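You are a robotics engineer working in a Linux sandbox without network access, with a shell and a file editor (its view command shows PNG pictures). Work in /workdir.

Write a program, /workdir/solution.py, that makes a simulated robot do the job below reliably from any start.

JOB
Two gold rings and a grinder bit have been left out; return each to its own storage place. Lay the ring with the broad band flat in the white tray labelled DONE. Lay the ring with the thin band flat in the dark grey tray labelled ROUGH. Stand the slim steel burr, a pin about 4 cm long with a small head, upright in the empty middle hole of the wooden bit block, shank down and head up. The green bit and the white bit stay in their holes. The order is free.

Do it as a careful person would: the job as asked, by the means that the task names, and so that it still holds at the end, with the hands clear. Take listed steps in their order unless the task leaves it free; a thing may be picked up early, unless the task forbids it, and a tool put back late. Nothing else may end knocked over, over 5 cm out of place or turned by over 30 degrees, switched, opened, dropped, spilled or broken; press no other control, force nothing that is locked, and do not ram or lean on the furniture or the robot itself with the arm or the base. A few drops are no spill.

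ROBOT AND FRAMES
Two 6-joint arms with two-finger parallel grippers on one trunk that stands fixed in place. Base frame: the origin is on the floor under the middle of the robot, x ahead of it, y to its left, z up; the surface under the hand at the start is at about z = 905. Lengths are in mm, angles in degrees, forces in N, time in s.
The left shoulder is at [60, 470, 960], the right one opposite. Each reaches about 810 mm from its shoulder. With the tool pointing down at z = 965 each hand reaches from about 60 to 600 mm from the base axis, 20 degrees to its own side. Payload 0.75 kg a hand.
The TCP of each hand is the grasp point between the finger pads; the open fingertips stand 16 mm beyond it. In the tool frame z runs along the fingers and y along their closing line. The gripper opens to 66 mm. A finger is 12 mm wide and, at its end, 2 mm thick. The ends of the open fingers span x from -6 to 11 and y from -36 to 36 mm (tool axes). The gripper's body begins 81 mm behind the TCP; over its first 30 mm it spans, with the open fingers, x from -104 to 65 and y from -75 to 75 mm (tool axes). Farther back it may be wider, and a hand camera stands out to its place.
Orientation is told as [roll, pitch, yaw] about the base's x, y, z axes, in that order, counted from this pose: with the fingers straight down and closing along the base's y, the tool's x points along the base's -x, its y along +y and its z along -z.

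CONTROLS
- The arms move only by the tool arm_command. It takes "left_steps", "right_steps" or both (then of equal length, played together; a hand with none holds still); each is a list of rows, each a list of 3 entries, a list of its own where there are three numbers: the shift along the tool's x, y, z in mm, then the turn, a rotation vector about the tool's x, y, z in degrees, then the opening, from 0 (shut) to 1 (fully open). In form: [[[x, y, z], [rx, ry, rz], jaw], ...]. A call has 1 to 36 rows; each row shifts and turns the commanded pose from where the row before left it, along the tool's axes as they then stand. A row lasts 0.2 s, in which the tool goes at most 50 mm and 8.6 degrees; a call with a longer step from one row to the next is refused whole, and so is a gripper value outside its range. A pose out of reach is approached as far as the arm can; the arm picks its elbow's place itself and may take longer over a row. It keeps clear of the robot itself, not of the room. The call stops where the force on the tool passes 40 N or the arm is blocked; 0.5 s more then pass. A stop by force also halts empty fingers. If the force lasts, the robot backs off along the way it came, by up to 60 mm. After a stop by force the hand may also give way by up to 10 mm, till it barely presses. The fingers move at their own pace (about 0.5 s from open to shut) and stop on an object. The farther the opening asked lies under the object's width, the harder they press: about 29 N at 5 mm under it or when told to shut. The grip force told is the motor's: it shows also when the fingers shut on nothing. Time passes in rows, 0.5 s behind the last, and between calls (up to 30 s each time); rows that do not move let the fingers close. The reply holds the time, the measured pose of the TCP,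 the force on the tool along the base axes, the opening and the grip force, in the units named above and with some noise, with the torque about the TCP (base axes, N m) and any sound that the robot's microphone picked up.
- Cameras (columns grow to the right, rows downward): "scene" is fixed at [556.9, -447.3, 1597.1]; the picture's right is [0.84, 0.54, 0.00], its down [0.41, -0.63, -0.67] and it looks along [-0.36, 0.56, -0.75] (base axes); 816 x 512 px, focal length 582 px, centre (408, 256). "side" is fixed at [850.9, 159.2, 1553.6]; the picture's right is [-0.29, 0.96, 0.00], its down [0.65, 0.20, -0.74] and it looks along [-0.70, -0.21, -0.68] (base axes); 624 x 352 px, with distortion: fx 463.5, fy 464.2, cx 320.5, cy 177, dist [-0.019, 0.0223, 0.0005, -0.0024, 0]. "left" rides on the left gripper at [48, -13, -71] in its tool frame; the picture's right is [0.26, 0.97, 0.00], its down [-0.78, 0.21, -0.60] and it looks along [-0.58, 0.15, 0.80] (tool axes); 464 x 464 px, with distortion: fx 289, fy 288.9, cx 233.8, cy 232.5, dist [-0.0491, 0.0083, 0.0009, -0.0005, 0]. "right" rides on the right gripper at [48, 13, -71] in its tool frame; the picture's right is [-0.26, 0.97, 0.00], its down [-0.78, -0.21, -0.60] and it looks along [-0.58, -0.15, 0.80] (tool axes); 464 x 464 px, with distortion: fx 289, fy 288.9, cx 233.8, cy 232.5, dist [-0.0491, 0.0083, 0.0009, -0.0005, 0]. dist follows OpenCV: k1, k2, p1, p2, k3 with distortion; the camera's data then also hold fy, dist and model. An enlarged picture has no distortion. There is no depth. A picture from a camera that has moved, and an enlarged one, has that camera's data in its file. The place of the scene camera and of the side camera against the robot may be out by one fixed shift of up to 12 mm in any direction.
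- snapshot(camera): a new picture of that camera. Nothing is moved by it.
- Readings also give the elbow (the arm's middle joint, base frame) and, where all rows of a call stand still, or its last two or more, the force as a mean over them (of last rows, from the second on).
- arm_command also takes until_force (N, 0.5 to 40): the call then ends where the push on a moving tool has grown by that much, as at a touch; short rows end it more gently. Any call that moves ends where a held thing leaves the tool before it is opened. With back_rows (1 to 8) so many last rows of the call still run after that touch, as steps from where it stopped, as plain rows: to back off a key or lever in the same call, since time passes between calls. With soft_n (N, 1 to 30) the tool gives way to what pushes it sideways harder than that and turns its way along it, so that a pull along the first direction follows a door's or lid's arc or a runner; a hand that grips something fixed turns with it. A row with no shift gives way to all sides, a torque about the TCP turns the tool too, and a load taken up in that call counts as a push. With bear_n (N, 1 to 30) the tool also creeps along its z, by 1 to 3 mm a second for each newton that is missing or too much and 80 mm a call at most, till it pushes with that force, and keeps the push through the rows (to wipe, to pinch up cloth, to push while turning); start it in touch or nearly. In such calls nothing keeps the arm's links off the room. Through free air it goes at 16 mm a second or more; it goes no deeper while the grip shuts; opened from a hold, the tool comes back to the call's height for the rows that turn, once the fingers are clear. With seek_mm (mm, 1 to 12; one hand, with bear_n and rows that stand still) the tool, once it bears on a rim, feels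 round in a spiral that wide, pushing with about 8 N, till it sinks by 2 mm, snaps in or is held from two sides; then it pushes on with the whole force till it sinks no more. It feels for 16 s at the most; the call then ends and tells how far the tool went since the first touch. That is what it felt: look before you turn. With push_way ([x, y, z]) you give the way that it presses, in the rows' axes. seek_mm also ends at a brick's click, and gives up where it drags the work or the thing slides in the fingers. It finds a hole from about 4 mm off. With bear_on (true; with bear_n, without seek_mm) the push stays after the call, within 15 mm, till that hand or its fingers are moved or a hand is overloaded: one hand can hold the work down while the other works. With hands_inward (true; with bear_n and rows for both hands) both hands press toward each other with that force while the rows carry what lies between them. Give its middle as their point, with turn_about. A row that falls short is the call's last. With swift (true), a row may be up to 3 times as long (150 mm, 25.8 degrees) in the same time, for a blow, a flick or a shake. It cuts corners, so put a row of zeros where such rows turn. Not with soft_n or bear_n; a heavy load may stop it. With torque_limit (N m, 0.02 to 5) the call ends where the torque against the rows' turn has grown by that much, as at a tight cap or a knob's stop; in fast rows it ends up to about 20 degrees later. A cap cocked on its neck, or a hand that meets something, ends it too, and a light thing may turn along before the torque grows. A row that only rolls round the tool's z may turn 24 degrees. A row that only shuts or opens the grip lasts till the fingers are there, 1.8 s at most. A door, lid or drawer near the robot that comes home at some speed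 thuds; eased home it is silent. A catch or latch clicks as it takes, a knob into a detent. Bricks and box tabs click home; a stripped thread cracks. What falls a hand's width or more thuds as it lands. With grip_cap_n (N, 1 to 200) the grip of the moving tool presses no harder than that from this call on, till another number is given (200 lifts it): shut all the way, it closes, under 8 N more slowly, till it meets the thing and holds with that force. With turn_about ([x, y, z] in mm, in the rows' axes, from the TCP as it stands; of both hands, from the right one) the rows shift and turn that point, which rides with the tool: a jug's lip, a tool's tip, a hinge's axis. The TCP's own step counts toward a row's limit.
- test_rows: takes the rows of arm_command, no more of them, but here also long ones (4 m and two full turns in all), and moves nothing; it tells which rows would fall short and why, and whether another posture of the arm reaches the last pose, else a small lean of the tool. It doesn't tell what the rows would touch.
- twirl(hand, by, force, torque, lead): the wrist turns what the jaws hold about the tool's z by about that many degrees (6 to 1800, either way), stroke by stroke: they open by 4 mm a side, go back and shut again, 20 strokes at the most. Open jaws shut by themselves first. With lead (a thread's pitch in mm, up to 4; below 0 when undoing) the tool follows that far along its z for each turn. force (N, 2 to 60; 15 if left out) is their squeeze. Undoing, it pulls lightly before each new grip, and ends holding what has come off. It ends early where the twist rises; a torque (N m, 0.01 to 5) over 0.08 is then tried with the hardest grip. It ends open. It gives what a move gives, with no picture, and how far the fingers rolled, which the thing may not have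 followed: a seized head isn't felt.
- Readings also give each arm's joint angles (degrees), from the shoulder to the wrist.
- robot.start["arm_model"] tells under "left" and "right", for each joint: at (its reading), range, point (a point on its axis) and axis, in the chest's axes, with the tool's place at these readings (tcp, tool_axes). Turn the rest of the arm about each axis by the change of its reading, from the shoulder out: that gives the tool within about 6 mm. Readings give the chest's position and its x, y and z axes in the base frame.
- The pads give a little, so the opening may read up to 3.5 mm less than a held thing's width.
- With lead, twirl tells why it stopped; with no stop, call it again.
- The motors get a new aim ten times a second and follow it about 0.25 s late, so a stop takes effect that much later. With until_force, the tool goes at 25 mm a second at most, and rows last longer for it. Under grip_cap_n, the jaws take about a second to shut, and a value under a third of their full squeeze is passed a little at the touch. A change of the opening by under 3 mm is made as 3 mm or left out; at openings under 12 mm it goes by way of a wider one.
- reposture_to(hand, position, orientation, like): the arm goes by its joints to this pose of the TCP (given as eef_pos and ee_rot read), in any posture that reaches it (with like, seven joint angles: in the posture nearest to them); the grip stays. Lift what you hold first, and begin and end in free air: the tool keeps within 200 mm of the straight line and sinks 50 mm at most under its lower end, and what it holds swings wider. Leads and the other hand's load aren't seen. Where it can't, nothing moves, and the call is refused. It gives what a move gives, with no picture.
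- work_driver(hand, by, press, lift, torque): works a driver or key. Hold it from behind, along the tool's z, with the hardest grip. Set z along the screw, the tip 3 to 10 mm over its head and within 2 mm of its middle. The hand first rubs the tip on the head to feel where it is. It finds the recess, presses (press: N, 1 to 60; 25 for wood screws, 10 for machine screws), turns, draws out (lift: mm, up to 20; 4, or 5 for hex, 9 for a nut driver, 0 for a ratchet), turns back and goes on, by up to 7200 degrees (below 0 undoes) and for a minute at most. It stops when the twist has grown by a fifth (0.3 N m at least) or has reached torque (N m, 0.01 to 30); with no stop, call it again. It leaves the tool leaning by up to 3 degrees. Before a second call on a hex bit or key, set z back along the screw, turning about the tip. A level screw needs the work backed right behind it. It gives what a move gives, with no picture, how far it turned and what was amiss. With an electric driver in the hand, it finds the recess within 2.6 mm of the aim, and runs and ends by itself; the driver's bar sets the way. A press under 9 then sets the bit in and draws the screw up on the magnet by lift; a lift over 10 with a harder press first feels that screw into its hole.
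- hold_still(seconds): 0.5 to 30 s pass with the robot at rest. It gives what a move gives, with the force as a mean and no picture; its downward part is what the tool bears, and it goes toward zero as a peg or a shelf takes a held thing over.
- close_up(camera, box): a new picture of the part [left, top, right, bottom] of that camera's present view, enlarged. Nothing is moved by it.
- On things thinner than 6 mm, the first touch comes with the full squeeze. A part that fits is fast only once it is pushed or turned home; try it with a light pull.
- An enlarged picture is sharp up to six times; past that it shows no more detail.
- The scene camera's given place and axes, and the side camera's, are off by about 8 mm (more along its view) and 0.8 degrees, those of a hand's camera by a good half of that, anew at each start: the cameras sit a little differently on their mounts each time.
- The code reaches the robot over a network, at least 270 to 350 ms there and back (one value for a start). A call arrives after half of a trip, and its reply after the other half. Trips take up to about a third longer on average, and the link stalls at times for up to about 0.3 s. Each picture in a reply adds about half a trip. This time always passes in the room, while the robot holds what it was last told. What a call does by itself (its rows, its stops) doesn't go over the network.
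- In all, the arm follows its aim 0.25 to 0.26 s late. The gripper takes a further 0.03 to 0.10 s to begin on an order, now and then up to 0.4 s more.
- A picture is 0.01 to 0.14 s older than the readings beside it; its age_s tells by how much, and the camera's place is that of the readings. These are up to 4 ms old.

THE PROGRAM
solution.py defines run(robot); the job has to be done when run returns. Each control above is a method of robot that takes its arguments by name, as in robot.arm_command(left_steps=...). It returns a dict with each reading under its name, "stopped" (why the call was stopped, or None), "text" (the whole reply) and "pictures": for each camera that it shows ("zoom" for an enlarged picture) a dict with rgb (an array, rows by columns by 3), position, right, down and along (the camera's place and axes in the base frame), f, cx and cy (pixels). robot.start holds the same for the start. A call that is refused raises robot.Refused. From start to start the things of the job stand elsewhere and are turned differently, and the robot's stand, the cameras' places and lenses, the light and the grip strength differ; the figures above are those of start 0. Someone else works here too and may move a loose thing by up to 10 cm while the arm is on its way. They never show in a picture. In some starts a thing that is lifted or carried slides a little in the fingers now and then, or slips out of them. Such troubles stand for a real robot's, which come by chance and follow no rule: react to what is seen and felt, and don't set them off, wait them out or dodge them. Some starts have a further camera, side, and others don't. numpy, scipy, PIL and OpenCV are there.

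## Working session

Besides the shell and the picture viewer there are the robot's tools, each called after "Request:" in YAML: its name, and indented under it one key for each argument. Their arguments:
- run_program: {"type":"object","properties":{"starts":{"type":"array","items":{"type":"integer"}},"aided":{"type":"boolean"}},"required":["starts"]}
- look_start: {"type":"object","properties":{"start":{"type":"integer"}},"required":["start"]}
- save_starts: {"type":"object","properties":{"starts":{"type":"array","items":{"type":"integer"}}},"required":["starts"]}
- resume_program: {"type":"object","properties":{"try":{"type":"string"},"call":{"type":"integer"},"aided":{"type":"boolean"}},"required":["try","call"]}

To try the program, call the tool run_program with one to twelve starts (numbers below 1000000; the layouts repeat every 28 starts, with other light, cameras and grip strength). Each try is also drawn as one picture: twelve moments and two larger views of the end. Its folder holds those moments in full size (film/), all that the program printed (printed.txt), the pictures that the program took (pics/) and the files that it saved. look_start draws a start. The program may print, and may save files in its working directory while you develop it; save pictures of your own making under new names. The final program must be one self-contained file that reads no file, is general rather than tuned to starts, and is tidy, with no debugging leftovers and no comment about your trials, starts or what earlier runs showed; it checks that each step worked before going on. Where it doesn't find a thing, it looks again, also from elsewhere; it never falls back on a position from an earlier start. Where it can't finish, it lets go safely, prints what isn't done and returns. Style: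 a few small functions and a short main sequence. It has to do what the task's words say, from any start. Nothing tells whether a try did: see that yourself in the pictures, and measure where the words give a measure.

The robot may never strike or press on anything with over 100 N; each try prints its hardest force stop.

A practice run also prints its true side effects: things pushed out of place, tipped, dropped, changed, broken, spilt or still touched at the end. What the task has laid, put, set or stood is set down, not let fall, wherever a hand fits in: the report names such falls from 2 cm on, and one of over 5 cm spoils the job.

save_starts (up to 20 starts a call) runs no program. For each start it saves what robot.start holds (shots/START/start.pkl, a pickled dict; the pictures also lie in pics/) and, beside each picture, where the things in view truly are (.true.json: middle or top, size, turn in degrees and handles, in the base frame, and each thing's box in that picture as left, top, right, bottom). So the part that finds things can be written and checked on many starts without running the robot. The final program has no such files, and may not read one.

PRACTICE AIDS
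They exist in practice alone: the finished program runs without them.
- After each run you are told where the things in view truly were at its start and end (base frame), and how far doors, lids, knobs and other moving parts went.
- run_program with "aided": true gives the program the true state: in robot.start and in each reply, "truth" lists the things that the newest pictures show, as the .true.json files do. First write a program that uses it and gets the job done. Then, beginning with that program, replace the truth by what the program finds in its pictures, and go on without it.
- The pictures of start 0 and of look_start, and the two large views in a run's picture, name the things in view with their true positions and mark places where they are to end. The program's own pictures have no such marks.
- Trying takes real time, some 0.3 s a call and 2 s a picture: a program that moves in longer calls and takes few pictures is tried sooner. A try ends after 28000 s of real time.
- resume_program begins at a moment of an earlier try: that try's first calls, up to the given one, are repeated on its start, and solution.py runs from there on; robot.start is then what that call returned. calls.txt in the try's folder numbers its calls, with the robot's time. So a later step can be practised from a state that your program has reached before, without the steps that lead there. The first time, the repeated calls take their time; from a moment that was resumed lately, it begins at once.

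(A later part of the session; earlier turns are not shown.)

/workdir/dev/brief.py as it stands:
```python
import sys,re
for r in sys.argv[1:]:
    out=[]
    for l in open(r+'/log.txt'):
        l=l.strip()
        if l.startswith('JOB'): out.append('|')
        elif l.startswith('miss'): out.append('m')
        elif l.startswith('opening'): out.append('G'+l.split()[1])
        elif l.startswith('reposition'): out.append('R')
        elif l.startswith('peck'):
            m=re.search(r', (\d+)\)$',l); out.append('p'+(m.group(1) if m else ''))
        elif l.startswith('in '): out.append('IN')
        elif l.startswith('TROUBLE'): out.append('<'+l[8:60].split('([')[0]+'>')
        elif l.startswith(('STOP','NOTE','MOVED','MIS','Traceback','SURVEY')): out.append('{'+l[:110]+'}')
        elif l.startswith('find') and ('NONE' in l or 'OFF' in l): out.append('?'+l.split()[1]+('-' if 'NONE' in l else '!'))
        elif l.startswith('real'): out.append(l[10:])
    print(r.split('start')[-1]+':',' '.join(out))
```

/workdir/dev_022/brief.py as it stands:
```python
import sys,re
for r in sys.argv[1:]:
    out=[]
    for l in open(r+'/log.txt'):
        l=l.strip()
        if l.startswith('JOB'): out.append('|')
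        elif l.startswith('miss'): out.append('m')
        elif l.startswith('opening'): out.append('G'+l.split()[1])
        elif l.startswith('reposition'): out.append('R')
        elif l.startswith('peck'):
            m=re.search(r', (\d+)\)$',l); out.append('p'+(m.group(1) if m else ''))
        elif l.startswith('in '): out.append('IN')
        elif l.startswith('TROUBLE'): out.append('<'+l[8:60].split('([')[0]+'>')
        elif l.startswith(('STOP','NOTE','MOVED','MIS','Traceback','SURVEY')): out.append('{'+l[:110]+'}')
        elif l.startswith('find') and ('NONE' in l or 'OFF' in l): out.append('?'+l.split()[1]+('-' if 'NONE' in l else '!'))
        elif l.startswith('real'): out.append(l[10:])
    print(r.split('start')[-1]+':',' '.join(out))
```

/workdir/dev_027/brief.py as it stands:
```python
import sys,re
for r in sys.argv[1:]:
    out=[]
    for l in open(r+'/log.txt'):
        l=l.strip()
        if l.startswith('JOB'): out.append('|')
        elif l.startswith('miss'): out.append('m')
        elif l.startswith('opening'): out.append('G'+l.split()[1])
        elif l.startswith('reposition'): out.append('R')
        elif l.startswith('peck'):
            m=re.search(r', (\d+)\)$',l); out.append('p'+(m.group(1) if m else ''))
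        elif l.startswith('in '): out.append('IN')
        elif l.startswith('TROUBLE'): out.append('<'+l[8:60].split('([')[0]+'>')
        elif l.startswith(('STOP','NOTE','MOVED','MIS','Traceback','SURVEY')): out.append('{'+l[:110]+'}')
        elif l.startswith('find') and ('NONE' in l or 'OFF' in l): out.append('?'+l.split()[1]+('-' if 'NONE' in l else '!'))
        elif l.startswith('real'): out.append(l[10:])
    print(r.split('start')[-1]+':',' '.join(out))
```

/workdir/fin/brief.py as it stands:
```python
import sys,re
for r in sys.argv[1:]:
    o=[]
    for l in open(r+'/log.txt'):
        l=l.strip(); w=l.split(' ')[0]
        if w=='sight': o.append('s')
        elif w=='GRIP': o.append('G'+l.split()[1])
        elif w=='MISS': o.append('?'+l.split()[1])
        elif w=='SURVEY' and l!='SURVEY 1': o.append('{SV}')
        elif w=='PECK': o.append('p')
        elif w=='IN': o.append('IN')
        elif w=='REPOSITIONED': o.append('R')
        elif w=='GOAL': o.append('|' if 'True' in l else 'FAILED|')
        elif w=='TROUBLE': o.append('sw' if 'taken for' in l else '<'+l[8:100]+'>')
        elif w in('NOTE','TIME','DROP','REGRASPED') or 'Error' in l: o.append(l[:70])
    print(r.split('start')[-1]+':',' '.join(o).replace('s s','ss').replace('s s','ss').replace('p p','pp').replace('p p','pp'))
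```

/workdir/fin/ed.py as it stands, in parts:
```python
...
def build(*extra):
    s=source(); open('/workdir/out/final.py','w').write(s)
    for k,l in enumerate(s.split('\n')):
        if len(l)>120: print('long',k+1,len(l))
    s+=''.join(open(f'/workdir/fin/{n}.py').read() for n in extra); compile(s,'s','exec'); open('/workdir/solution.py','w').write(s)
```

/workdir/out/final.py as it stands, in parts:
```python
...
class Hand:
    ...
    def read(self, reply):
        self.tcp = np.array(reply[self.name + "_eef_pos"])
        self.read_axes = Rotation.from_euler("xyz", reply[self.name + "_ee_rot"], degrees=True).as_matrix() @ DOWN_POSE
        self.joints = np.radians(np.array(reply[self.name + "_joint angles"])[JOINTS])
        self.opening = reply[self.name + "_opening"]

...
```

Request:
run_program:
  starts: [2013,2015,2022,2023,2024,2025,2026,2027]
  aided: false

```text
start 2013: the program ran to its end; ended at 521 s after 285 calls; force stops 0; side effects: none; picture: runs/040_start2013/film.png
truly, at the start (base frame, mm): broad cast ring middle [339.0, 75.0, 908.0], turned -76.0 degrees; white ring tray top [322.0, 284.0, 908.0], turned 30.0 degrees; rough ring middle [291.0, -23.0, 907.0], turned -66.0 degrees; grey ring tray top [436.0, -28.0, 908.0], turned 90.0 degrees; steel burr bit middle [339.0, -100.0, 908.0], turned 90.0 degrees; bit block middle hole top [355.0, -279.0, 915.0], turned 21.0 degrees; white ring tray middle [322.0, 284.0, 913.0], turned 30.0 degrees; green rubber point middle [328.0, -290.0, 936.0], turned 21.0 degrees; white felt bob middle [383.0, -268.0, 935.0], turned 21.0 degrees; grey ring tray middle [436.0, -28.0, 913.0], turned 90.0 degrees; wooden bit block middle [355.0, -279.0, 915.0], turned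 21.0 degrees; wooden ring stick middle [518.0, 60.0, 916.0], turned 94.0 degrees; blow gun trigger middle [522.0, -213.0, 914.0], turned to -0.0 degrees (shut 0.0, open 14.0); blue blow gun middle [546.0, -185.0, 914.0], turned 90.0 degrees; red rouge bar middle [600.0, -10.0, 916.0], turned 100.0 degrees; yellow polishing cloth middle [602.0, 202.0, 906.0], its own corners [[690.0, 118.0, 906.0], [686.0, 285.0, 907.0], [519.0, 283.0, 908.0], [522.0, 117.0, 906.0]], 100% lying open
truly, at the end (base frame, mm): broad cast ring middle [320.0, 279.0, 912.0], turned -49.0 degrees; white ring tray top [320.0, 281.0, 908.0], turned 30.0 degrees; rough ring middle [434.0, -23.0, 911.0], turned -85.0 degrees; grey ring tray top [432.0, -25.0, 908.0], turned 89.0 degrees; steel burr bit middle [355.0, -277.0, 934.0], turned 167.0 degrees; bit block middle hole top [355.0, -278.0, 915.0], turned 21.0 degrees; green rubber point middle [329.0, -289.0, 935.0], turned 21.0 degrees; white ring tray middle [320.0, 281.0, 913.0], turned 30.0 degrees; white felt bob middle [383.0, -268.0, 935.0], turned 21.0 degrees; wooden bit block middle [355.0, -278.0, 915.0], turned 21.0 degrees; red air cock middle [558.0, -520.0, 967.0], turned to 90.0 degrees (shut 0.0, open 90.0); blow gun trigger middle [522.0, -213.0, 914.0], turned to -0.0 degrees (shut 0.0, open 14.0); blue blow gun middle [546.0, -185.0, 914.0], turned 90.0 degrees; blue blow gun hose middle [618.0, -298.0, 910.0]; yellow polishing cloth middle [602.0, 202.0, 906.0], its own corners [[690.0, 118.0, 906.0], [686.0, 285.0, 907.0], [519.0, 283.0, 908.0], [522.0, 117.0, 906.0]], 100% lying open; grey ring tray middle [432.0, -25.0, 913.0], turned 89.0 degrees
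truly, parts that move: blow gun trigger turns from 0 (shut) to 14 (open) degrees: -0 at the start, -0 to -0 on the way, -0 at the end; red air cock turns from 0 (shut) to 90 (open) degrees: 90 at the start, 90 to 90 on the way, 90 at the end; bench scale tare button slides from 0 (shut) to 2 (open) mm: -0 at the start, -0 to -0 on the way, -0 at the end; press ram slides from 0 (shut) to 42 (open) mm: 0 at the start, 0 to 0 on the way, 0 at the end
Note: what was taken for the white tray is the grey tray.
Note: what was taken for the broad ring is the thin ring.

start 2015: the program ran to its end; ended at 644 s after 384 calls; force stops 0; side effects: none; picture: runs/040_start2015/film.png
truly, at the start (base frame, mm): broad cast ring middle [297.0, 163.0, 908.0], turned -171.0 degrees; white ring tray top [394.0, 271.0, 908.0], turned 40.0 degrees; rough ring middle [386.0, 124.0, 907.0], turned 98.0 degrees; grey ring tray top [411.0, -16.0, 908.0], turned -177.0 degrees; steel burr bit middle [339.0, -100.0, 908.0], turned 90.0 degrees; bit block middle hole top [376.0, -265.0, 915.0], turned -28.0 degrees; white ring tray middle [394.0, 271.0, 913.0], turned 40.0 degrees; grey ring tray middle [411.0, -16.0, 913.0], turned -177.0 degrees; green rubber point middle [350.0, -252.0, 936.0], turned -28.0 degrees; wooden bit block middle [376.0, -265.0, 915.0], turned -28.0 degrees; white felt bob middle [402.0, -279.0, 935.0], turned -28.0 degrees; wooden ring stick middle [518.0, 60.0, 916.0], turned 94.0 degrees; blow gun trigger middle [522.0, -213.0, 914.0], turned to -0.0 degrees (shut 0.0, open 14.0); blue blow gun middle [546.0, -185.0, 914.0], turned 90.0 degrees; yellow polishing cloth middle [602.0, 202.0, 906.0], its own corners [[690.0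, 118.0, 906.0], [686.0, 285.0, 907.0], [519.0, 283.0, 908.0], [522.0, 117.0, 906.0]], 100% lying open; red rouge bar middle [600.0, -10.0, 916.0], turned 100.0 degrees
truly, at the end (base frame, mm): broad cast ring middle [382.0, 267.0, 912.0], turned -158.0 degrees; white ring tray top [392.0, 266.0, 908.0], turned 40.0 degrees; rough ring middle [404.0, -17.0, 911.0], turned 83.0 degrees; grey ring tray top [409.0, -17.0, 908.0], turned -177.0 degrees; steel burr bit middle [379.0, -263.0, 934.0], turned 148.0 degrees; bit block middle hole top [378.0, -263.0, 915.0], turned -28.0 degrees; green rubber point middle [352.0, -250.0, 935.0], turned -28.0 degrees; white felt bob middle [404.0, -277.0, 935.0], turned -28.0 degrees; wooden bit block middle [378.0, -263.0, 915.0], turned -28.0 degrees; white ring tray middle [392.0, 266.0, 913.0], turned 40.0 degrees; red air cock middle [558.0, -520.0, 967.0], turned to 90.0 degrees (shut 0.0, open 90.0); bench scale tare button middle [534.0, 525.0, 924.0], slid to -0.0 (shut 0.0, open 2.0); blow gun trigger middle [522.0, -213.0, 914.0], turned to -0.0 degrees (shut 0.0, open 14.0); blue blow gun middle [546.0, -185.0, 914.0], turned 90.0 degrees; blue blow gun hose middle [618.0, -298.0, 910.0]; yellow polishing cloth middle [602.0, 202.0, 906.0], its own corners [[690.0, 118.0, 906.0], [686.0, 285.0, 907.0], [519.0, 283.0, 908.0], [522.0, 117.0, 906.0]], 100% lying open
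truly, parts that move: blow gun trigger turns from 0 (shut) to 14 (open) degrees: -0 at the start, -0 to -0 on the way, -0 at the end; red air cock turns from 0 (shut) to 90 (open) degrees: 90 at the start, 90 to 90 on the way, 90 at the end; bench scale tare button slides from 0 (shut) to 2 (open) mm: -0 at the start, -0 to -0 on the way, -0 at the end; press ram slides from 0 (shut) to 42 (open) mm: 0 at the start, 0 to 0 on the way, 0 at the end
Note: what was taken for the white tray is the grey tray.
Note: what was taken for the broad ring is the thin ring.

start 2022: the program ran to its end; ended at 598 s after 315 calls; force stops 0; side effects: none; picture: runs/040_start2022/film.png
truly, at the start (base frame, mm): broad cast ring middle [342.0, 54.0, 908.0], turned -52.0 degrees; white ring tray top [354.0, 338.0, 908.0], turned -147.0 degrees; rough ring middle [320.0, 6.0, 907.0], turned 119.0 degrees; grey ring tray top [440.0, 50.0, 908.0], turned 90.0 degrees; steel burr bit middle [339.0, -50.0, 908.0], turned 90.0 degrees; bit block middle hole top [452.0, -168.0, 915.0], turned 142.0 degrees; white felt bob middle [428.0, -149.0, 935.0], turned 142.0 degrees; white ring tray middle [354.0, 338.0, 913.0], turned -147.0 degrees; grey ring tray middle [440.0, 50.0, 913.0], turned 90.0 degrees; wooden bit block middle [452.0, -168.0, 915.0], turned 142.0 degrees; green rubber point middle [475.0, -185.0, 936.0], turned 142.0 degrees; wooden ring stick middle [518.0, 110.0, 916.0], turned 94.0 degrees; blow gun trigger middle [522.0, -163.0, 914.0], turned to -0.0 degrees (shut 0.0, open 14.0); blue blow gun middle [546.0, -135.0, 914.0], turned 90.0 degrees; yellow polishing cloth middle [602.0, 252.0, 906.0], its own corners [[690.0, 168.0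, 906.0], [686.0, 335.0, 907.0], [519.0, 333.0, 908.0], [522.0, 167.0, 906.0]], 100% lying open; red rouge bar middle [600.0, 40.0, 916.0], turned 100.0 degrees
truly, at the end (base frame, mm): broad cast ring middle [349.0, 339.0, 912.0], turned -45.0 degrees; white ring tray top [354.0, 338.0, 908.0], turned -147.0 degrees; rough ring middle [441.0, 69.0, 911.0], turned 133.0 degrees; grey ring tray top [440.0, 50.0, 908.0], turned 90.0 degrees; steel burr bit middle [451.0, -168.0, 934.0], turned 131.0 degrees; bit block middle hole top [452.0, -169.0, 915.0], turned 142.0 degrees; white ring tray middle [354.0, 338.0, 913.0], turned -147.0 degrees; white felt bob middle [428.0, -150.0, 935.0], turned 142.0 degrees; green rubber point middle [475.0, -186.0, 936.0], turned 142.0 degrees; wooden bit block middle [452.0, -169.0, 915.0], turned 142.0 degrees; red air cock middle [558.0, -470.0, 967.0], turned to 90.0 degrees (shut 0.0, open 90.0); blow gun trigger middle [522.0, -163.0, 914.0], turned to -0.0 degrees (shut 0.0, open 14.0); blue blow gun middle [546.0, -135.0, 914.0], turned 90.0 degrees; yellow polishing cloth middle [602.0, 252.0, 906.0], its own corners [[690.0, 168.0, 906.0], [686.0, 335.0, 907.0], [519.0, 333.0, 908.0], [522.0, 167.0, 906.0]], 100% lying open; vice jaw middle [232.0, -770.0, 975.0], slid to -0.0 (shut 0.0, open 80.0); cotton polishing mop middle [560.0, -656.0, 1020.0], turned to 0.0 degrees (shut 0.0, open 360.0)
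truly, parts that move: blow gun trigger turns from 0 (shut) to 14 (open) degrees: -0 at the start, -0 to -0 on the way, -0 at the end; red air cock turns from 0 (shut) to 90 (open) degrees: 90 at the start, 90 to 90 on the way, 90 at the end; vice jaw slides from 0 (shut) to 80 (open) mm: -0 at the start, -0 to -0 on the way, -0 at the end; press ram slides from 0 (shut) to 42 (open) mm: 0 at the start, 0 to 0 on the way, 0 at the end; cotton polishing mop turns from 0 (shut) to 360 (open) degrees: 0 at the start, 0 to 0 on the way, 0 at the end
Note: what was taken for the white tray is the grey tray.
Note: what was taken for the broad ring is the thin ring.

start 2023: the program ran to its end; ended at 533 s after 294 calls; force stops 0; side effects: none; picture: runs/040_start2023/film.png
truly, at the start (base frame, mm): broad cast ring middle [274.0, 124.0, 908.0], turned -82.0 degrees; white ring tray top [403.0, 293.0, 908.0], turned 138.0 degrees; rough ring middle [364.0, -15.0, 907.0], turned -164.0 degrees; grey ring tray top [440.0, 0.0, 908.0], turned 90.0 degrees; steel burr bit middle [339.0, -100.0, 908.0], turned 90.0 degrees; bit block middle hole top [314.0, -254.0, 915.0], turned 33.0 degrees; white felt bob middle [339.0, -238.0, 935.0], turned 33.0 degrees; green rubber point middle [290.0, -271.0, 936.0], turned 33.0 degrees; wooden bit block middle [314.0, -254.0, 915.0], turned 33.0 degrees; grey ring tray middle [440.0, 0.0, 913.0], turned 90.0 degrees; white ring tray middle [403.0, 293.0, 913.0], turned 138.0 degrees; wooden ring stick middle [518.0, 60.0, 916.0], turned 94.0 degrees; blow gun trigger middle [522.0, -213.0, 914.0], turned to -0.0 degrees (shut 0.0, open 14.0); blue blow gun middle [546.0, -185.0, 914.0], turned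 90.0 degrees; yellow polishing cloth middle [602.0, 202.0, 906.0], its own corners [[690.0, 118.0, 906.0], [686.0, 285.0, 907.0], [519.0, 283.0, 908.0], [522.0, 117.0, 906.0]], 100% lying open; red rouge bar middle [600.0, -10.0, 916.0], turned 100.0 degrees
truly, at the end (base frame, mm): broad cast ring middle [403.0, 290.0, 912.0], turned -50.0 degrees; white ring tray top [403.0, 293.0, 908.0], turned 138.0 degrees; rough ring middle [439.0, -14.0, 911.0], turned -117.0 degrees; grey ring tray top [438.0, 2.0, 908.0], turned 90.0 degrees; steel burr bit middle [313.0, -254.0, 934.0], turned -154.0 degrees; bit block middle hole top [313.0, -254.0, 915.0], turned 33.0 degrees; green rubber point middle [290.0, -270.0, 936.0], turned 33.0 degrees; white felt bob middle [338.0, -237.0, 935.0], turned 33.0 degrees; wooden bit block middle [313.0, -254.0, 915.0], turned 33.0 degrees; white ring tray middle [403.0, 293.0, 913.0], turned 138.0 degrees; red air cock middle [558.0, -520.0, 967.0], turned to 90.0 degrees (shut 0.0, open 90.0); blow gun trigger middle [522.0, -213.0, 914.0], turned to -0.0 degrees (shut 0.0, open 14.0); blue blow gun middle [546.0, -185.0, 914.0], turned 90.0 degrees; blue blow gun hose middle [618.0, -298.0, 910.0]; yellow polishing cloth middle [602.0, 202.0, 906.0], its own corners [[690.0, 118.0, 906.0], [686.0, 285.0, 907.0], [519.0, 283.0, 908.0], [522.0, 117.0, 906.0]], 100% lying open; lot card middle [380.0, 760.0, 905.0], turned -94.0 degrees
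truly, parts that move: blow gun trigger turns from 0 (shut) to 14 (open) degrees: -0 at the start, -0 to -0 on the way, -0 at the end; red air cock turns from 0 (shut) to 90 (open) degrees: 90 at the start, 90 to 90 on the way, 90 at the end; press ram slides from 0 (shut) to 42 (open) mm: 0 at the start, 0 to 0 on the way, 0 at the end
Note: what was taken for the broad ring is the thin ring.

start 2024: the program ran to its end; ended at 514 s after 292 calls; force stops 0; side effects: none; picture: runs/040_start2024/film.png
truly, at the start (base frame, mm): broad cast ring middle [254.0, 128.0, 908.0], turned 66.0 degrees; white ring tray top [412.0, 274.0, 908.0], turned 86.0 degrees; rough ring middle [299.0, 10.0, 907.0], turned 64.0 degrees; grey ring tray top [411.0, -31.0, 908.0], turned -90.0 degrees; steel burr bit middle [339.0, -150.0, 908.0], turned 90.0 degrees; bit block middle hole top [435.0, -250.0, 915.0], turned -5.0 degrees; green rubber point middle [406.0, -249.0, 936.0], turned -5.0 degrees; white felt bob middle [465.0, -252.0, 935.0], turned -5.0 degrees; wooden bit block middle [435.0, -250.0, 915.0], turned -5.0 degrees; grey ring tray middle [411.0, -31.0, 913.0], turned -90.0 degrees; blow gun trigger middle [522.0, -263.0, 914.0], turned to -0.0 degrees (shut 0.0, open 14.0); white ring tray middle [412.0, 274.0, 913.0], turned 86.0 degrees; blue blow gun middle [546.0, -235.0, 914.0], turned 90.0 degrees; wooden ring stick middle [518.0, 10.0, 916.0], turned 94.0 degrees; red rouge bar middle [600.0, -60.0, 916.0], turned 100.0 degrees; steel ring peg middle [650.0, -150.0, 947.0], turned 90.0 degrees
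truly, at the end (base frame, mm): broad cast ring middle [406.0, 273.0, 912.0], turned 99.0 degrees; white ring tray top [409.0, 269.0, 908.0], turned 85.0 degrees; rough ring middle [413.0, -47.0, 911.0], turned 49.0 degrees; grey ring tray top [411.0, -31.0, 908.0], turned -90.0 degrees; steel burr bit middle [435.0, -252.0, 934.0], turned 167.0 degrees; bit block middle hole top [435.0, -251.0, 915.0], turned -5.0 degrees; green rubber point middle [406.0, -250.0, 936.0], turned -5.0 degrees; white ring tray middle [409.0, 269.0, 913.0], turned 85.0 degrees; wooden bit block middle [435.0, -251.0, 915.0], turned -5.0 degrees; white felt bob middle [465.0, -253.0, 935.0], turned -5.0 degrees; bench scale tare button middle [534.0, 475.0, 924.0], slid to -0.0 (shut 0.0, open 2.0); blow gun trigger middle [522.0, -263.0, 914.0], turned to -0.0 degrees (shut 0.0, open 14.0); blue blow gun middle [546.0, -235.0, 914.0], turned 90.0 degrees; red air cock middle [558.0, -570.0, 967.0], turned to 90.0 degrees (shut 0.0, open 90.0); lot card middle [380.0, 710.0, 905.0], turned -94.0 degrees; blue blow gun hose middle [618.0, -348.0, 910.0]
truly, parts that move: blow gun trigger turns from 0 (shut) to 14 (open) degrees: -0 at the start, -0 to -0 on the way, -0 at the end; red air cock turns from 0 (shut) to 90 (open) degrees: 90 at the start, 90 to 90 on the way, 90 at the end; bench scale tare button slides from 0 (shut) to 2 (open) mm: -0 at the start, -0 to -0 on the way, -0 at the end; press ram slides from 0 (shut) to 42 (open) mm: 0 at the start, 0 to 0 on the way, 0 at the end
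Note: what was taken for the white tray is the grey tray.
Note: what was taken for the broad ring is the thin ring.

start 2025: the program ran to its end; ended at 645 s after 351 calls; force stops 0; side effects: none; picture: runs/040_start2025/film.png
truly, at the start (base frame, mm): broad cast ring middle [271.0, 143.0, 908.0], turned 139.0 degrees; white ring tray top [393.0, 359.0, 908.0], turned -97.0 degrees; rough ring middle [283.0, 11.0, 907.0], turned 174.0 degrees; grey ring tray top [401.0, 149.0, 908.0], turned 148.0 degrees; steel burr bit middle [339.0, -50.0, 908.0], turned 90.0 degrees; bit block middle hole top [414.0, -149.0, 915.0], turned -76.0 degrees; green rubber point middle [406.0, -121.0, 936.0], turned -76.0 degrees; white felt bob middle [421.0, -178.0, 935.0], turned -76.0 degrees; wooden bit block middle [414.0, -149.0, 915.0], turned -76.0 degrees; grey ring tray middle [401.0, 149.0, 913.0], turned 148.0 degrees; white ring tray middle [393.0, 359.0, 913.0], turned -97.0 degrees; wooden ring stick middle [518.0, 110.0, 916.0], turned 94.0 degrees; blow gun trigger middle [522.0, -163.0, 914.0], turned to -0.0 degrees (shut 0.0, open 14.0); blue blow gun middle [546.0, -135.0, 914.0], turned 90.0 degrees; red rouge bar middle [600.0, 40.0, 916.0], turned 100.0 degrees; steel ring peg middle [650.0, -50.0, 947.0], turned 90.0 degrees
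truly, at the end (base frame, mm): broad cast ring middle [373.0, 354.0, 912.0], turned 153.0 degrees; white ring tray top [392.0, 355.0, 908.0], turned -97.0 degrees; rough ring middle [384.0, 155.0, 911.0], turned -171.0 degrees; grey ring tray top [401.0, 149.0, 908.0], turned 148.0 degrees; steel burr bit middle [415.0, -147.0, 934.0], turned 21.0 degrees; bit block middle hole top [414.0, -149.0, 915.0], turned -76.0 degrees; white ring tray middle [392.0, 355.0, 913.0], turned -97.0 degrees; white felt bob middle [421.0, -178.0, 935.0], turned -76.0 degrees; grey ring tray middle [401.0, 149.0, 913.0], turned 148.0 degrees; red air cock middle [558.0, -470.0, 967.0], turned to 90.0 degrees (shut 0.0, open 90.0); wooden bit block middle [414.0, -149.0, 915.0], turned -76.0 degrees; green rubber point middle [406.0, -121.0, 936.0], turned -76.0 degrees; bench scale tare button middle [534.0, 575.0, 924.0], slid to -0.0 (shut 0.0, open 2.0); blow gun trigger middle [522.0, -163.0, 914.0], turned to -0.0 degrees (shut 0.0, open 14.0); blue blow gun middle [546.0, -135.0, 914.0], turned 90.0 degrees; vice jaw middle [232.0, -770.0, 975.0], slid to -0.0 (shut 0.0, open 80.0)
truly, parts that move: blow gun trigger turns from 0 (shut) to 14 (open) degrees: -0 at the start, -0 to -0 on the way, -0 at the end; red air cock turns from 0 (shut) to 90 (open) degrees: 90 at the start, 90 to 90 on the way, 90 at the end; vice jaw slides from 0 (shut) to 80 (open) mm: -0 at the start, -0 to -0 on the way, -0 at the end; bench scale tare button slides from 0 (shut) to 2 (open) mm: -0 at the start, -0 to -0 on the way, -0 at the end; press ram slides from 0 (shut) to 42 (open) mm: 0 at the start, 0 to 0 on the way, 0 at the end
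Note: what was taken for the white tray is the grey tray.
Note: what was taken for the broad ring is the thin ring.

start 2026: the program ran to its end; ended at 495 s after 273 calls; force stops 0; side effects: none; picture: runs/040_start2026/film.png
truly, at the start (base frame, mm): broad cast ring middle [292.0, 137.0, 908.0], turned 7.0 degrees; white ring tray top [426.0, 277.0, 908.0], turned 29.0 degrees; rough ring middle [321.0, 15.0, 907.0], turned 98.0 degrees; grey ring tray top [402.0, 11.0, 908.0], turned 76.0 degrees; steel burr bit middle [339.0, -100.0, 908.0], turned 90.0 degrees; bit block middle hole top [308.0, -213.0, 915.0], turned 73.0 degrees; white felt bob middle [317.0, -184.0, 935.0], turned 72.0 degrees; green rubber point middle [300.0, -241.0, 936.0], turned 73.0 degrees; wooden bit block middle [308.0, -213.0, 915.0], turned 73.0 degrees; grey ring tray middle [402.0, 11.0, 913.0], turned 76.0 degrees; white ring tray middle [426.0, 277.0, 913.0], turned 29.0 degrees; wooden ring stick middle [518.0, 60.0, 916.0], turned 94.0 degrees; blow gun trigger middle [522.0, -213.0, 914.0], turned to -0.0 degrees (shut 0.0, open 14.0); blue blow gun middle [546.0, -185.0, 914.0], turned 90.0 degrees; red rouge bar middle [600.0, -10.0, 916.0], turned 100.0 degrees; yellow polishing cloth middle [602.0, 202.0, 906.0], its own corners [[690.0, 118.0, 906.0], [686.0, 285.0, 907.0], [519.0, 283.0, 908.0], [522.0, 117.0, 906.0]], 100% lying open
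truly, at the end (base frame, mm): broad cast ring middle [422.0, 277.0, 912.0], turned 39.0 degrees; white ring tray top [425.0, 274.0, 908.0], turned 28.0 degrees; rough ring middle [402.0, 13.0, 911.0], turned 83.0 degrees; grey ring tray top [403.0, 10.0, 908.0], turned 75.0 degrees; steel burr bit middle [308.0, -212.0, 934.0], turned -46.0 degrees; bit block middle hole top [308.0, -213.0, 915.0], turned 72.0 degrees; green rubber point middle [300.0, -241.0, 936.0], turned 73.0 degrees; wooden bit block middle [308.0, -213.0, 915.0], turned 72.0 degrees; white felt bob middle [317.0, -185.0, 935.0], turned 72.0 degrees; white ring tray middle [425.0, 274.0, 913.0], turned 28.0 degrees; red air cock middle [558.0, -520.0, 967.0], turned to 90.0 degrees (shut 0.0, open 90.0); blow gun trigger middle [522.0, -213.0, 914.0], turned to -0.0 degrees (shut 0.0, open 14.0); bench scale tare button middle [534.0, 525.0, 924.0], slid to -0.0 (shut 0.0, open 2.0); blue blow gun middle [546.0, -185.0, 914.0], turned 90.0 degrees; blue blow gun hose middle [618.0, -298.0, 910.0]; yellow polishing cloth middle [602.0, 202.0, 906.0], its own corners [[690.0, 118.0, 906.0], [686.0, 285.0, 907.0], [519.0, 283.0, 908.0], [522.0, 117.0, 906.0]], 100% lying open
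truly, parts that move: blow gun trigger turns from 0 (shut) to 14 (open) degrees: -0 at the start, -0 to -0 on the way, -0 at the end; red air cock turns from 0 (shut) to 90 (open) degrees: 90 at the start, 90 to 90 on the way, 90 at the end; bench scale tare button slides from 0 (shut) to 2 (open) mm: -0 at the start, -0 to -0 on the way, -0 at the end; press ram slides from 0 (shut) to 42 (open) mm: 0 at the start, 0 to 0 on the way, 0 at the end
Note: what was taken for the white tray is the grey tray.

start 2027: the program ran to its end; ended at 578 s after 330 calls; force stops 0; side effects: none; picture: runs/040_start2027/film.png
truly, at the start (base frame, mm): broad cast ring middle [435.0, 101.0, 908.0], turned -15.0 degrees; white ring tray top [380.0, 277.0, 908.0], turned -44.0 degrees; rough ring middle [293.0, 84.0, 907.0], turned -54.0 degrees; grey ring tray top [398.0, -4.0, 908.0], turned 94.0 degrees; steel burr bit middle [339.0, -100.0, 908.0], turned 90.0 degrees; bit block middle hole top [446.0, -287.0, 915.0], turned 91.0 degrees; grey ring tray middle [398.0, -4.0, 913.0], turned 94.0 degrees; white ring tray middle [380.0, 277.0, 913.0], turned -44.0 degrees; white felt bob middle [446.0, -257.0, 935.0], turned 91.0 degrees; wooden bit block middle [446.0, -287.0, 915.0], turned 91.0 degrees; wooden ring stick middle [518.0, 60.0, 916.0], turned 94.0 degrees; green rubber point middle [447.0, -316.0, 936.0], turned 91.0 degrees; blow gun trigger middle [522.0, -213.0, 914.0], turned to -0.0 degrees (shut 0.0, open 14.0); blue blow gun middle [546.0, -185.0, 914.0], turned 90.0 degrees; red rouge bar middle [600.0, -10.0, 916.0], turned 100.0 degrees; yellow polishing cloth middle [602.0, 202.0, 906.0], its own corners [[690.0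, 118.0, 906.0], [686.0, 285.0, 907.0], [519.0, 283.0, 908.0], [522.0, 117.0, 906.0]], 100% lying open
truly, at the end (base frame, mm): broad cast ring middle [383.0, 282.0, 912.0], turned 15.0 degrees; white ring tray top [379.0, 273.0, 908.0], turned -44.0 degrees; rough ring middle [396.0, -8.0, 911.0], turned -53.0 degrees; grey ring tray top [396.0, -6.0, 908.0], turned 95.0 degrees; steel burr bit middle [447.0, -286.0, 934.0], turned 81.0 degrees; bit block middle hole top [446.0, -287.0, 915.0], turned 91.0 degrees; white ring tray middle [379.0, 273.0, 913.0], turned -44.0 degrees; green rubber point middle [447.0, -316.0, 936.0], turned 91.0 degrees; white felt bob middle [445.0, -257.0, 935.0], turned 91.0 degrees; wooden bit block middle [446.0, -287.0, 915.0], turned 91.0 degrees; red air cock middle [558.0, -520.0, 967.0], turned to 90.0 degrees (shut 0.0, open 90.0); blow gun trigger middle [522.0, -213.0, 914.0], turned to -0.0 degrees (shut 0.0, open 14.0); blue blow gun middle [546.0, -185.0, 914.0], turned 90.0 degrees; blue blow gun hose middle [618.0, -298.0, 910.0]; yellow polishing cloth middle [602.0, 202.0, 906.0], its own corners [[690.0, 118.0, 906.0], [686.0, 285.0, 907.0], [519.0, 283.0, 908.0], [522.0, 117.0, 906.0]], 100% lying open; lot card middle [380.0, 760.0, 905.0], turned -94.0 degrees
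truly, parts that move: blow gun trigger turns from 0 (shut) to 14 (open) degrees: -0 at the start, -0 to -0 on the way, -0 at the end; red air cock turns from 0 (shut) to 90 (open) degrees: 90 at the start, 90 to 90 on the way, 90 at the end; press ram slides from 0 (shut) to 42 (open) mm: 0 at the start, 0 to 0 on the way, 0 at the end; bench scale tare button slides from 0 (shut) to 2 (open) mm: -0 at the start, -0 to -0 on the way, -0 at the end
Note: what was taken for the white tray is the grey tray.
Note: what was taken for the broad ring is the thin ring.
```

```bash
cd /workdir; python3 fin/brief.py runs/040*; grep -h "RELEASE" runs/040*/log.txt | awk '{printf "%s@%s ",$2,$4}'; echo; python3 - <<'E'
import glob,re,numpy as np
for p in sorted(glob.glob('runs/040*/log.txt')):
    last={}; o=[]
    for l in open(p):
        m=re.match(r"\s*LOOK (white tray|grey tray|block) (\w+) \[.*?\] \['(\S+) \[(.*?)\]",l)
        if 'taken for the white' in l: last={}
        if m:
            x=np.array(m[4].split(),float); k=(m[1],m[2])
            if k in last and np.linalg.norm(x-last[k])>8: o.append((k,(x-last[k]).round(),m[3]))
            last[k]=x
    if o: print(p.split('/')[1],o)
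E
grep "PECK\|lined" runs/040_start2015/log.txt | cut -c1-100
cd fin; python3 -c "from ed import *; build()"; cd ..; cmp solution.py out/final.py && md5sum solution.py && wc -l solution.py; grep -c "spy\|Spy\|pickle\|open(" solution.py
```

```text
2013: sw sw ss G19.8 | ss G19.1 | sss G2.0 pp IN | | | | TIME 950 cpu 100
2015: sw sw sss G19.1 | sss G19.1 | ss G1.4 R sss G1.8 pppp IN | | | | TIME 1114 cpu 110
2022: sw sw ss G20.0 | ss G18.5 | ss G1.9 R sss G1.5 p IN | | | | TIME 986 cpu 108
2023: sw sss G19.8 | sss G19.6 | sss G1.7 p IN | | | | TIME 947 cpu 104
2024: sw sw sss G19.2 | ss G18.6 | sss G1.6 pp IN | | | | TIME 899 cpu 101
2025: sw sw ?burr sss G18.7 | sss G19.7 | sss G1.7 R ssss G2.0 p IN | | | | TIME 1076 cpu 122
2026: sw sss G19.9 | sss G18.7 | sss G1.9 p IN | | | | TIME 842 cpu 99
2027: sw sw ss G18.6 | sss G19.2 | ss G1.6 R sss G1.9 p IN | | | | TIME 1001 cpu 107
19.8@2.8 18.7@2.9 2.0@34.3 19.1@4.5 18.7@3.5 1.4@-0.1 1.8@32.3 20.0@3.7 18.5@6.9 1.9@0.0 1.9@26.2 19.8@3.5 19.6@4.8 1.7@27.7 19.2@3.9 18.6@3.5 1.8@29.6 18.7@2.7 19.7@2.7 1.7@-0.3 2.0@32.0 19.9@3.4 18.5@5.3 1.9@30.6 18.6@5.1 18.7@5.0 1.8@0.2 1.9@30.3 
040_start2022 [(('grey tray', 'left'), array([-20.,   8.]), '0.57'), (('grey tray', 'left'), array([20., -8.]), '0.63')]
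040_start2026 [(('grey tray', 'left'), array([-18.,   5.]), '0.57'), (('grey tray', 'left'), array([18., -6.]), '0.59')]
   lined [-0.18  0.32  0.  ]
PECK True [ 379.19 -262.57  928.04] None
   lined [-0.02 -0.4   0.  ]
PECK True [ 380.32 -261.73  928.35] None
   lined [ 0.23 -0.13  0.  ]
PECK True [ 380.61 -261.77  928.22] None
   lined [-0.35  0.04  0.  ]
PECK False [ 379.23 -262.74  921.61] None
2a244a178cbdfecea495fef45ac99922  solution.py
1236 solution.py
0
```

```bash
cd /workdir && md5sum solution.py out/final.py && wc -l solution.py && python3 -c "import ast;ast.parse(open('solution.py').read())" && ls runs | tail -5
```

```text
2a244a178cbdfecea495fef45ac99922  solution.py
2a244a178cbdfecea495fef45ac99922  out/final.py
1236 solution.py
040_start2023
040_start2024
040_start2025
040_start2026
040_start2027
```

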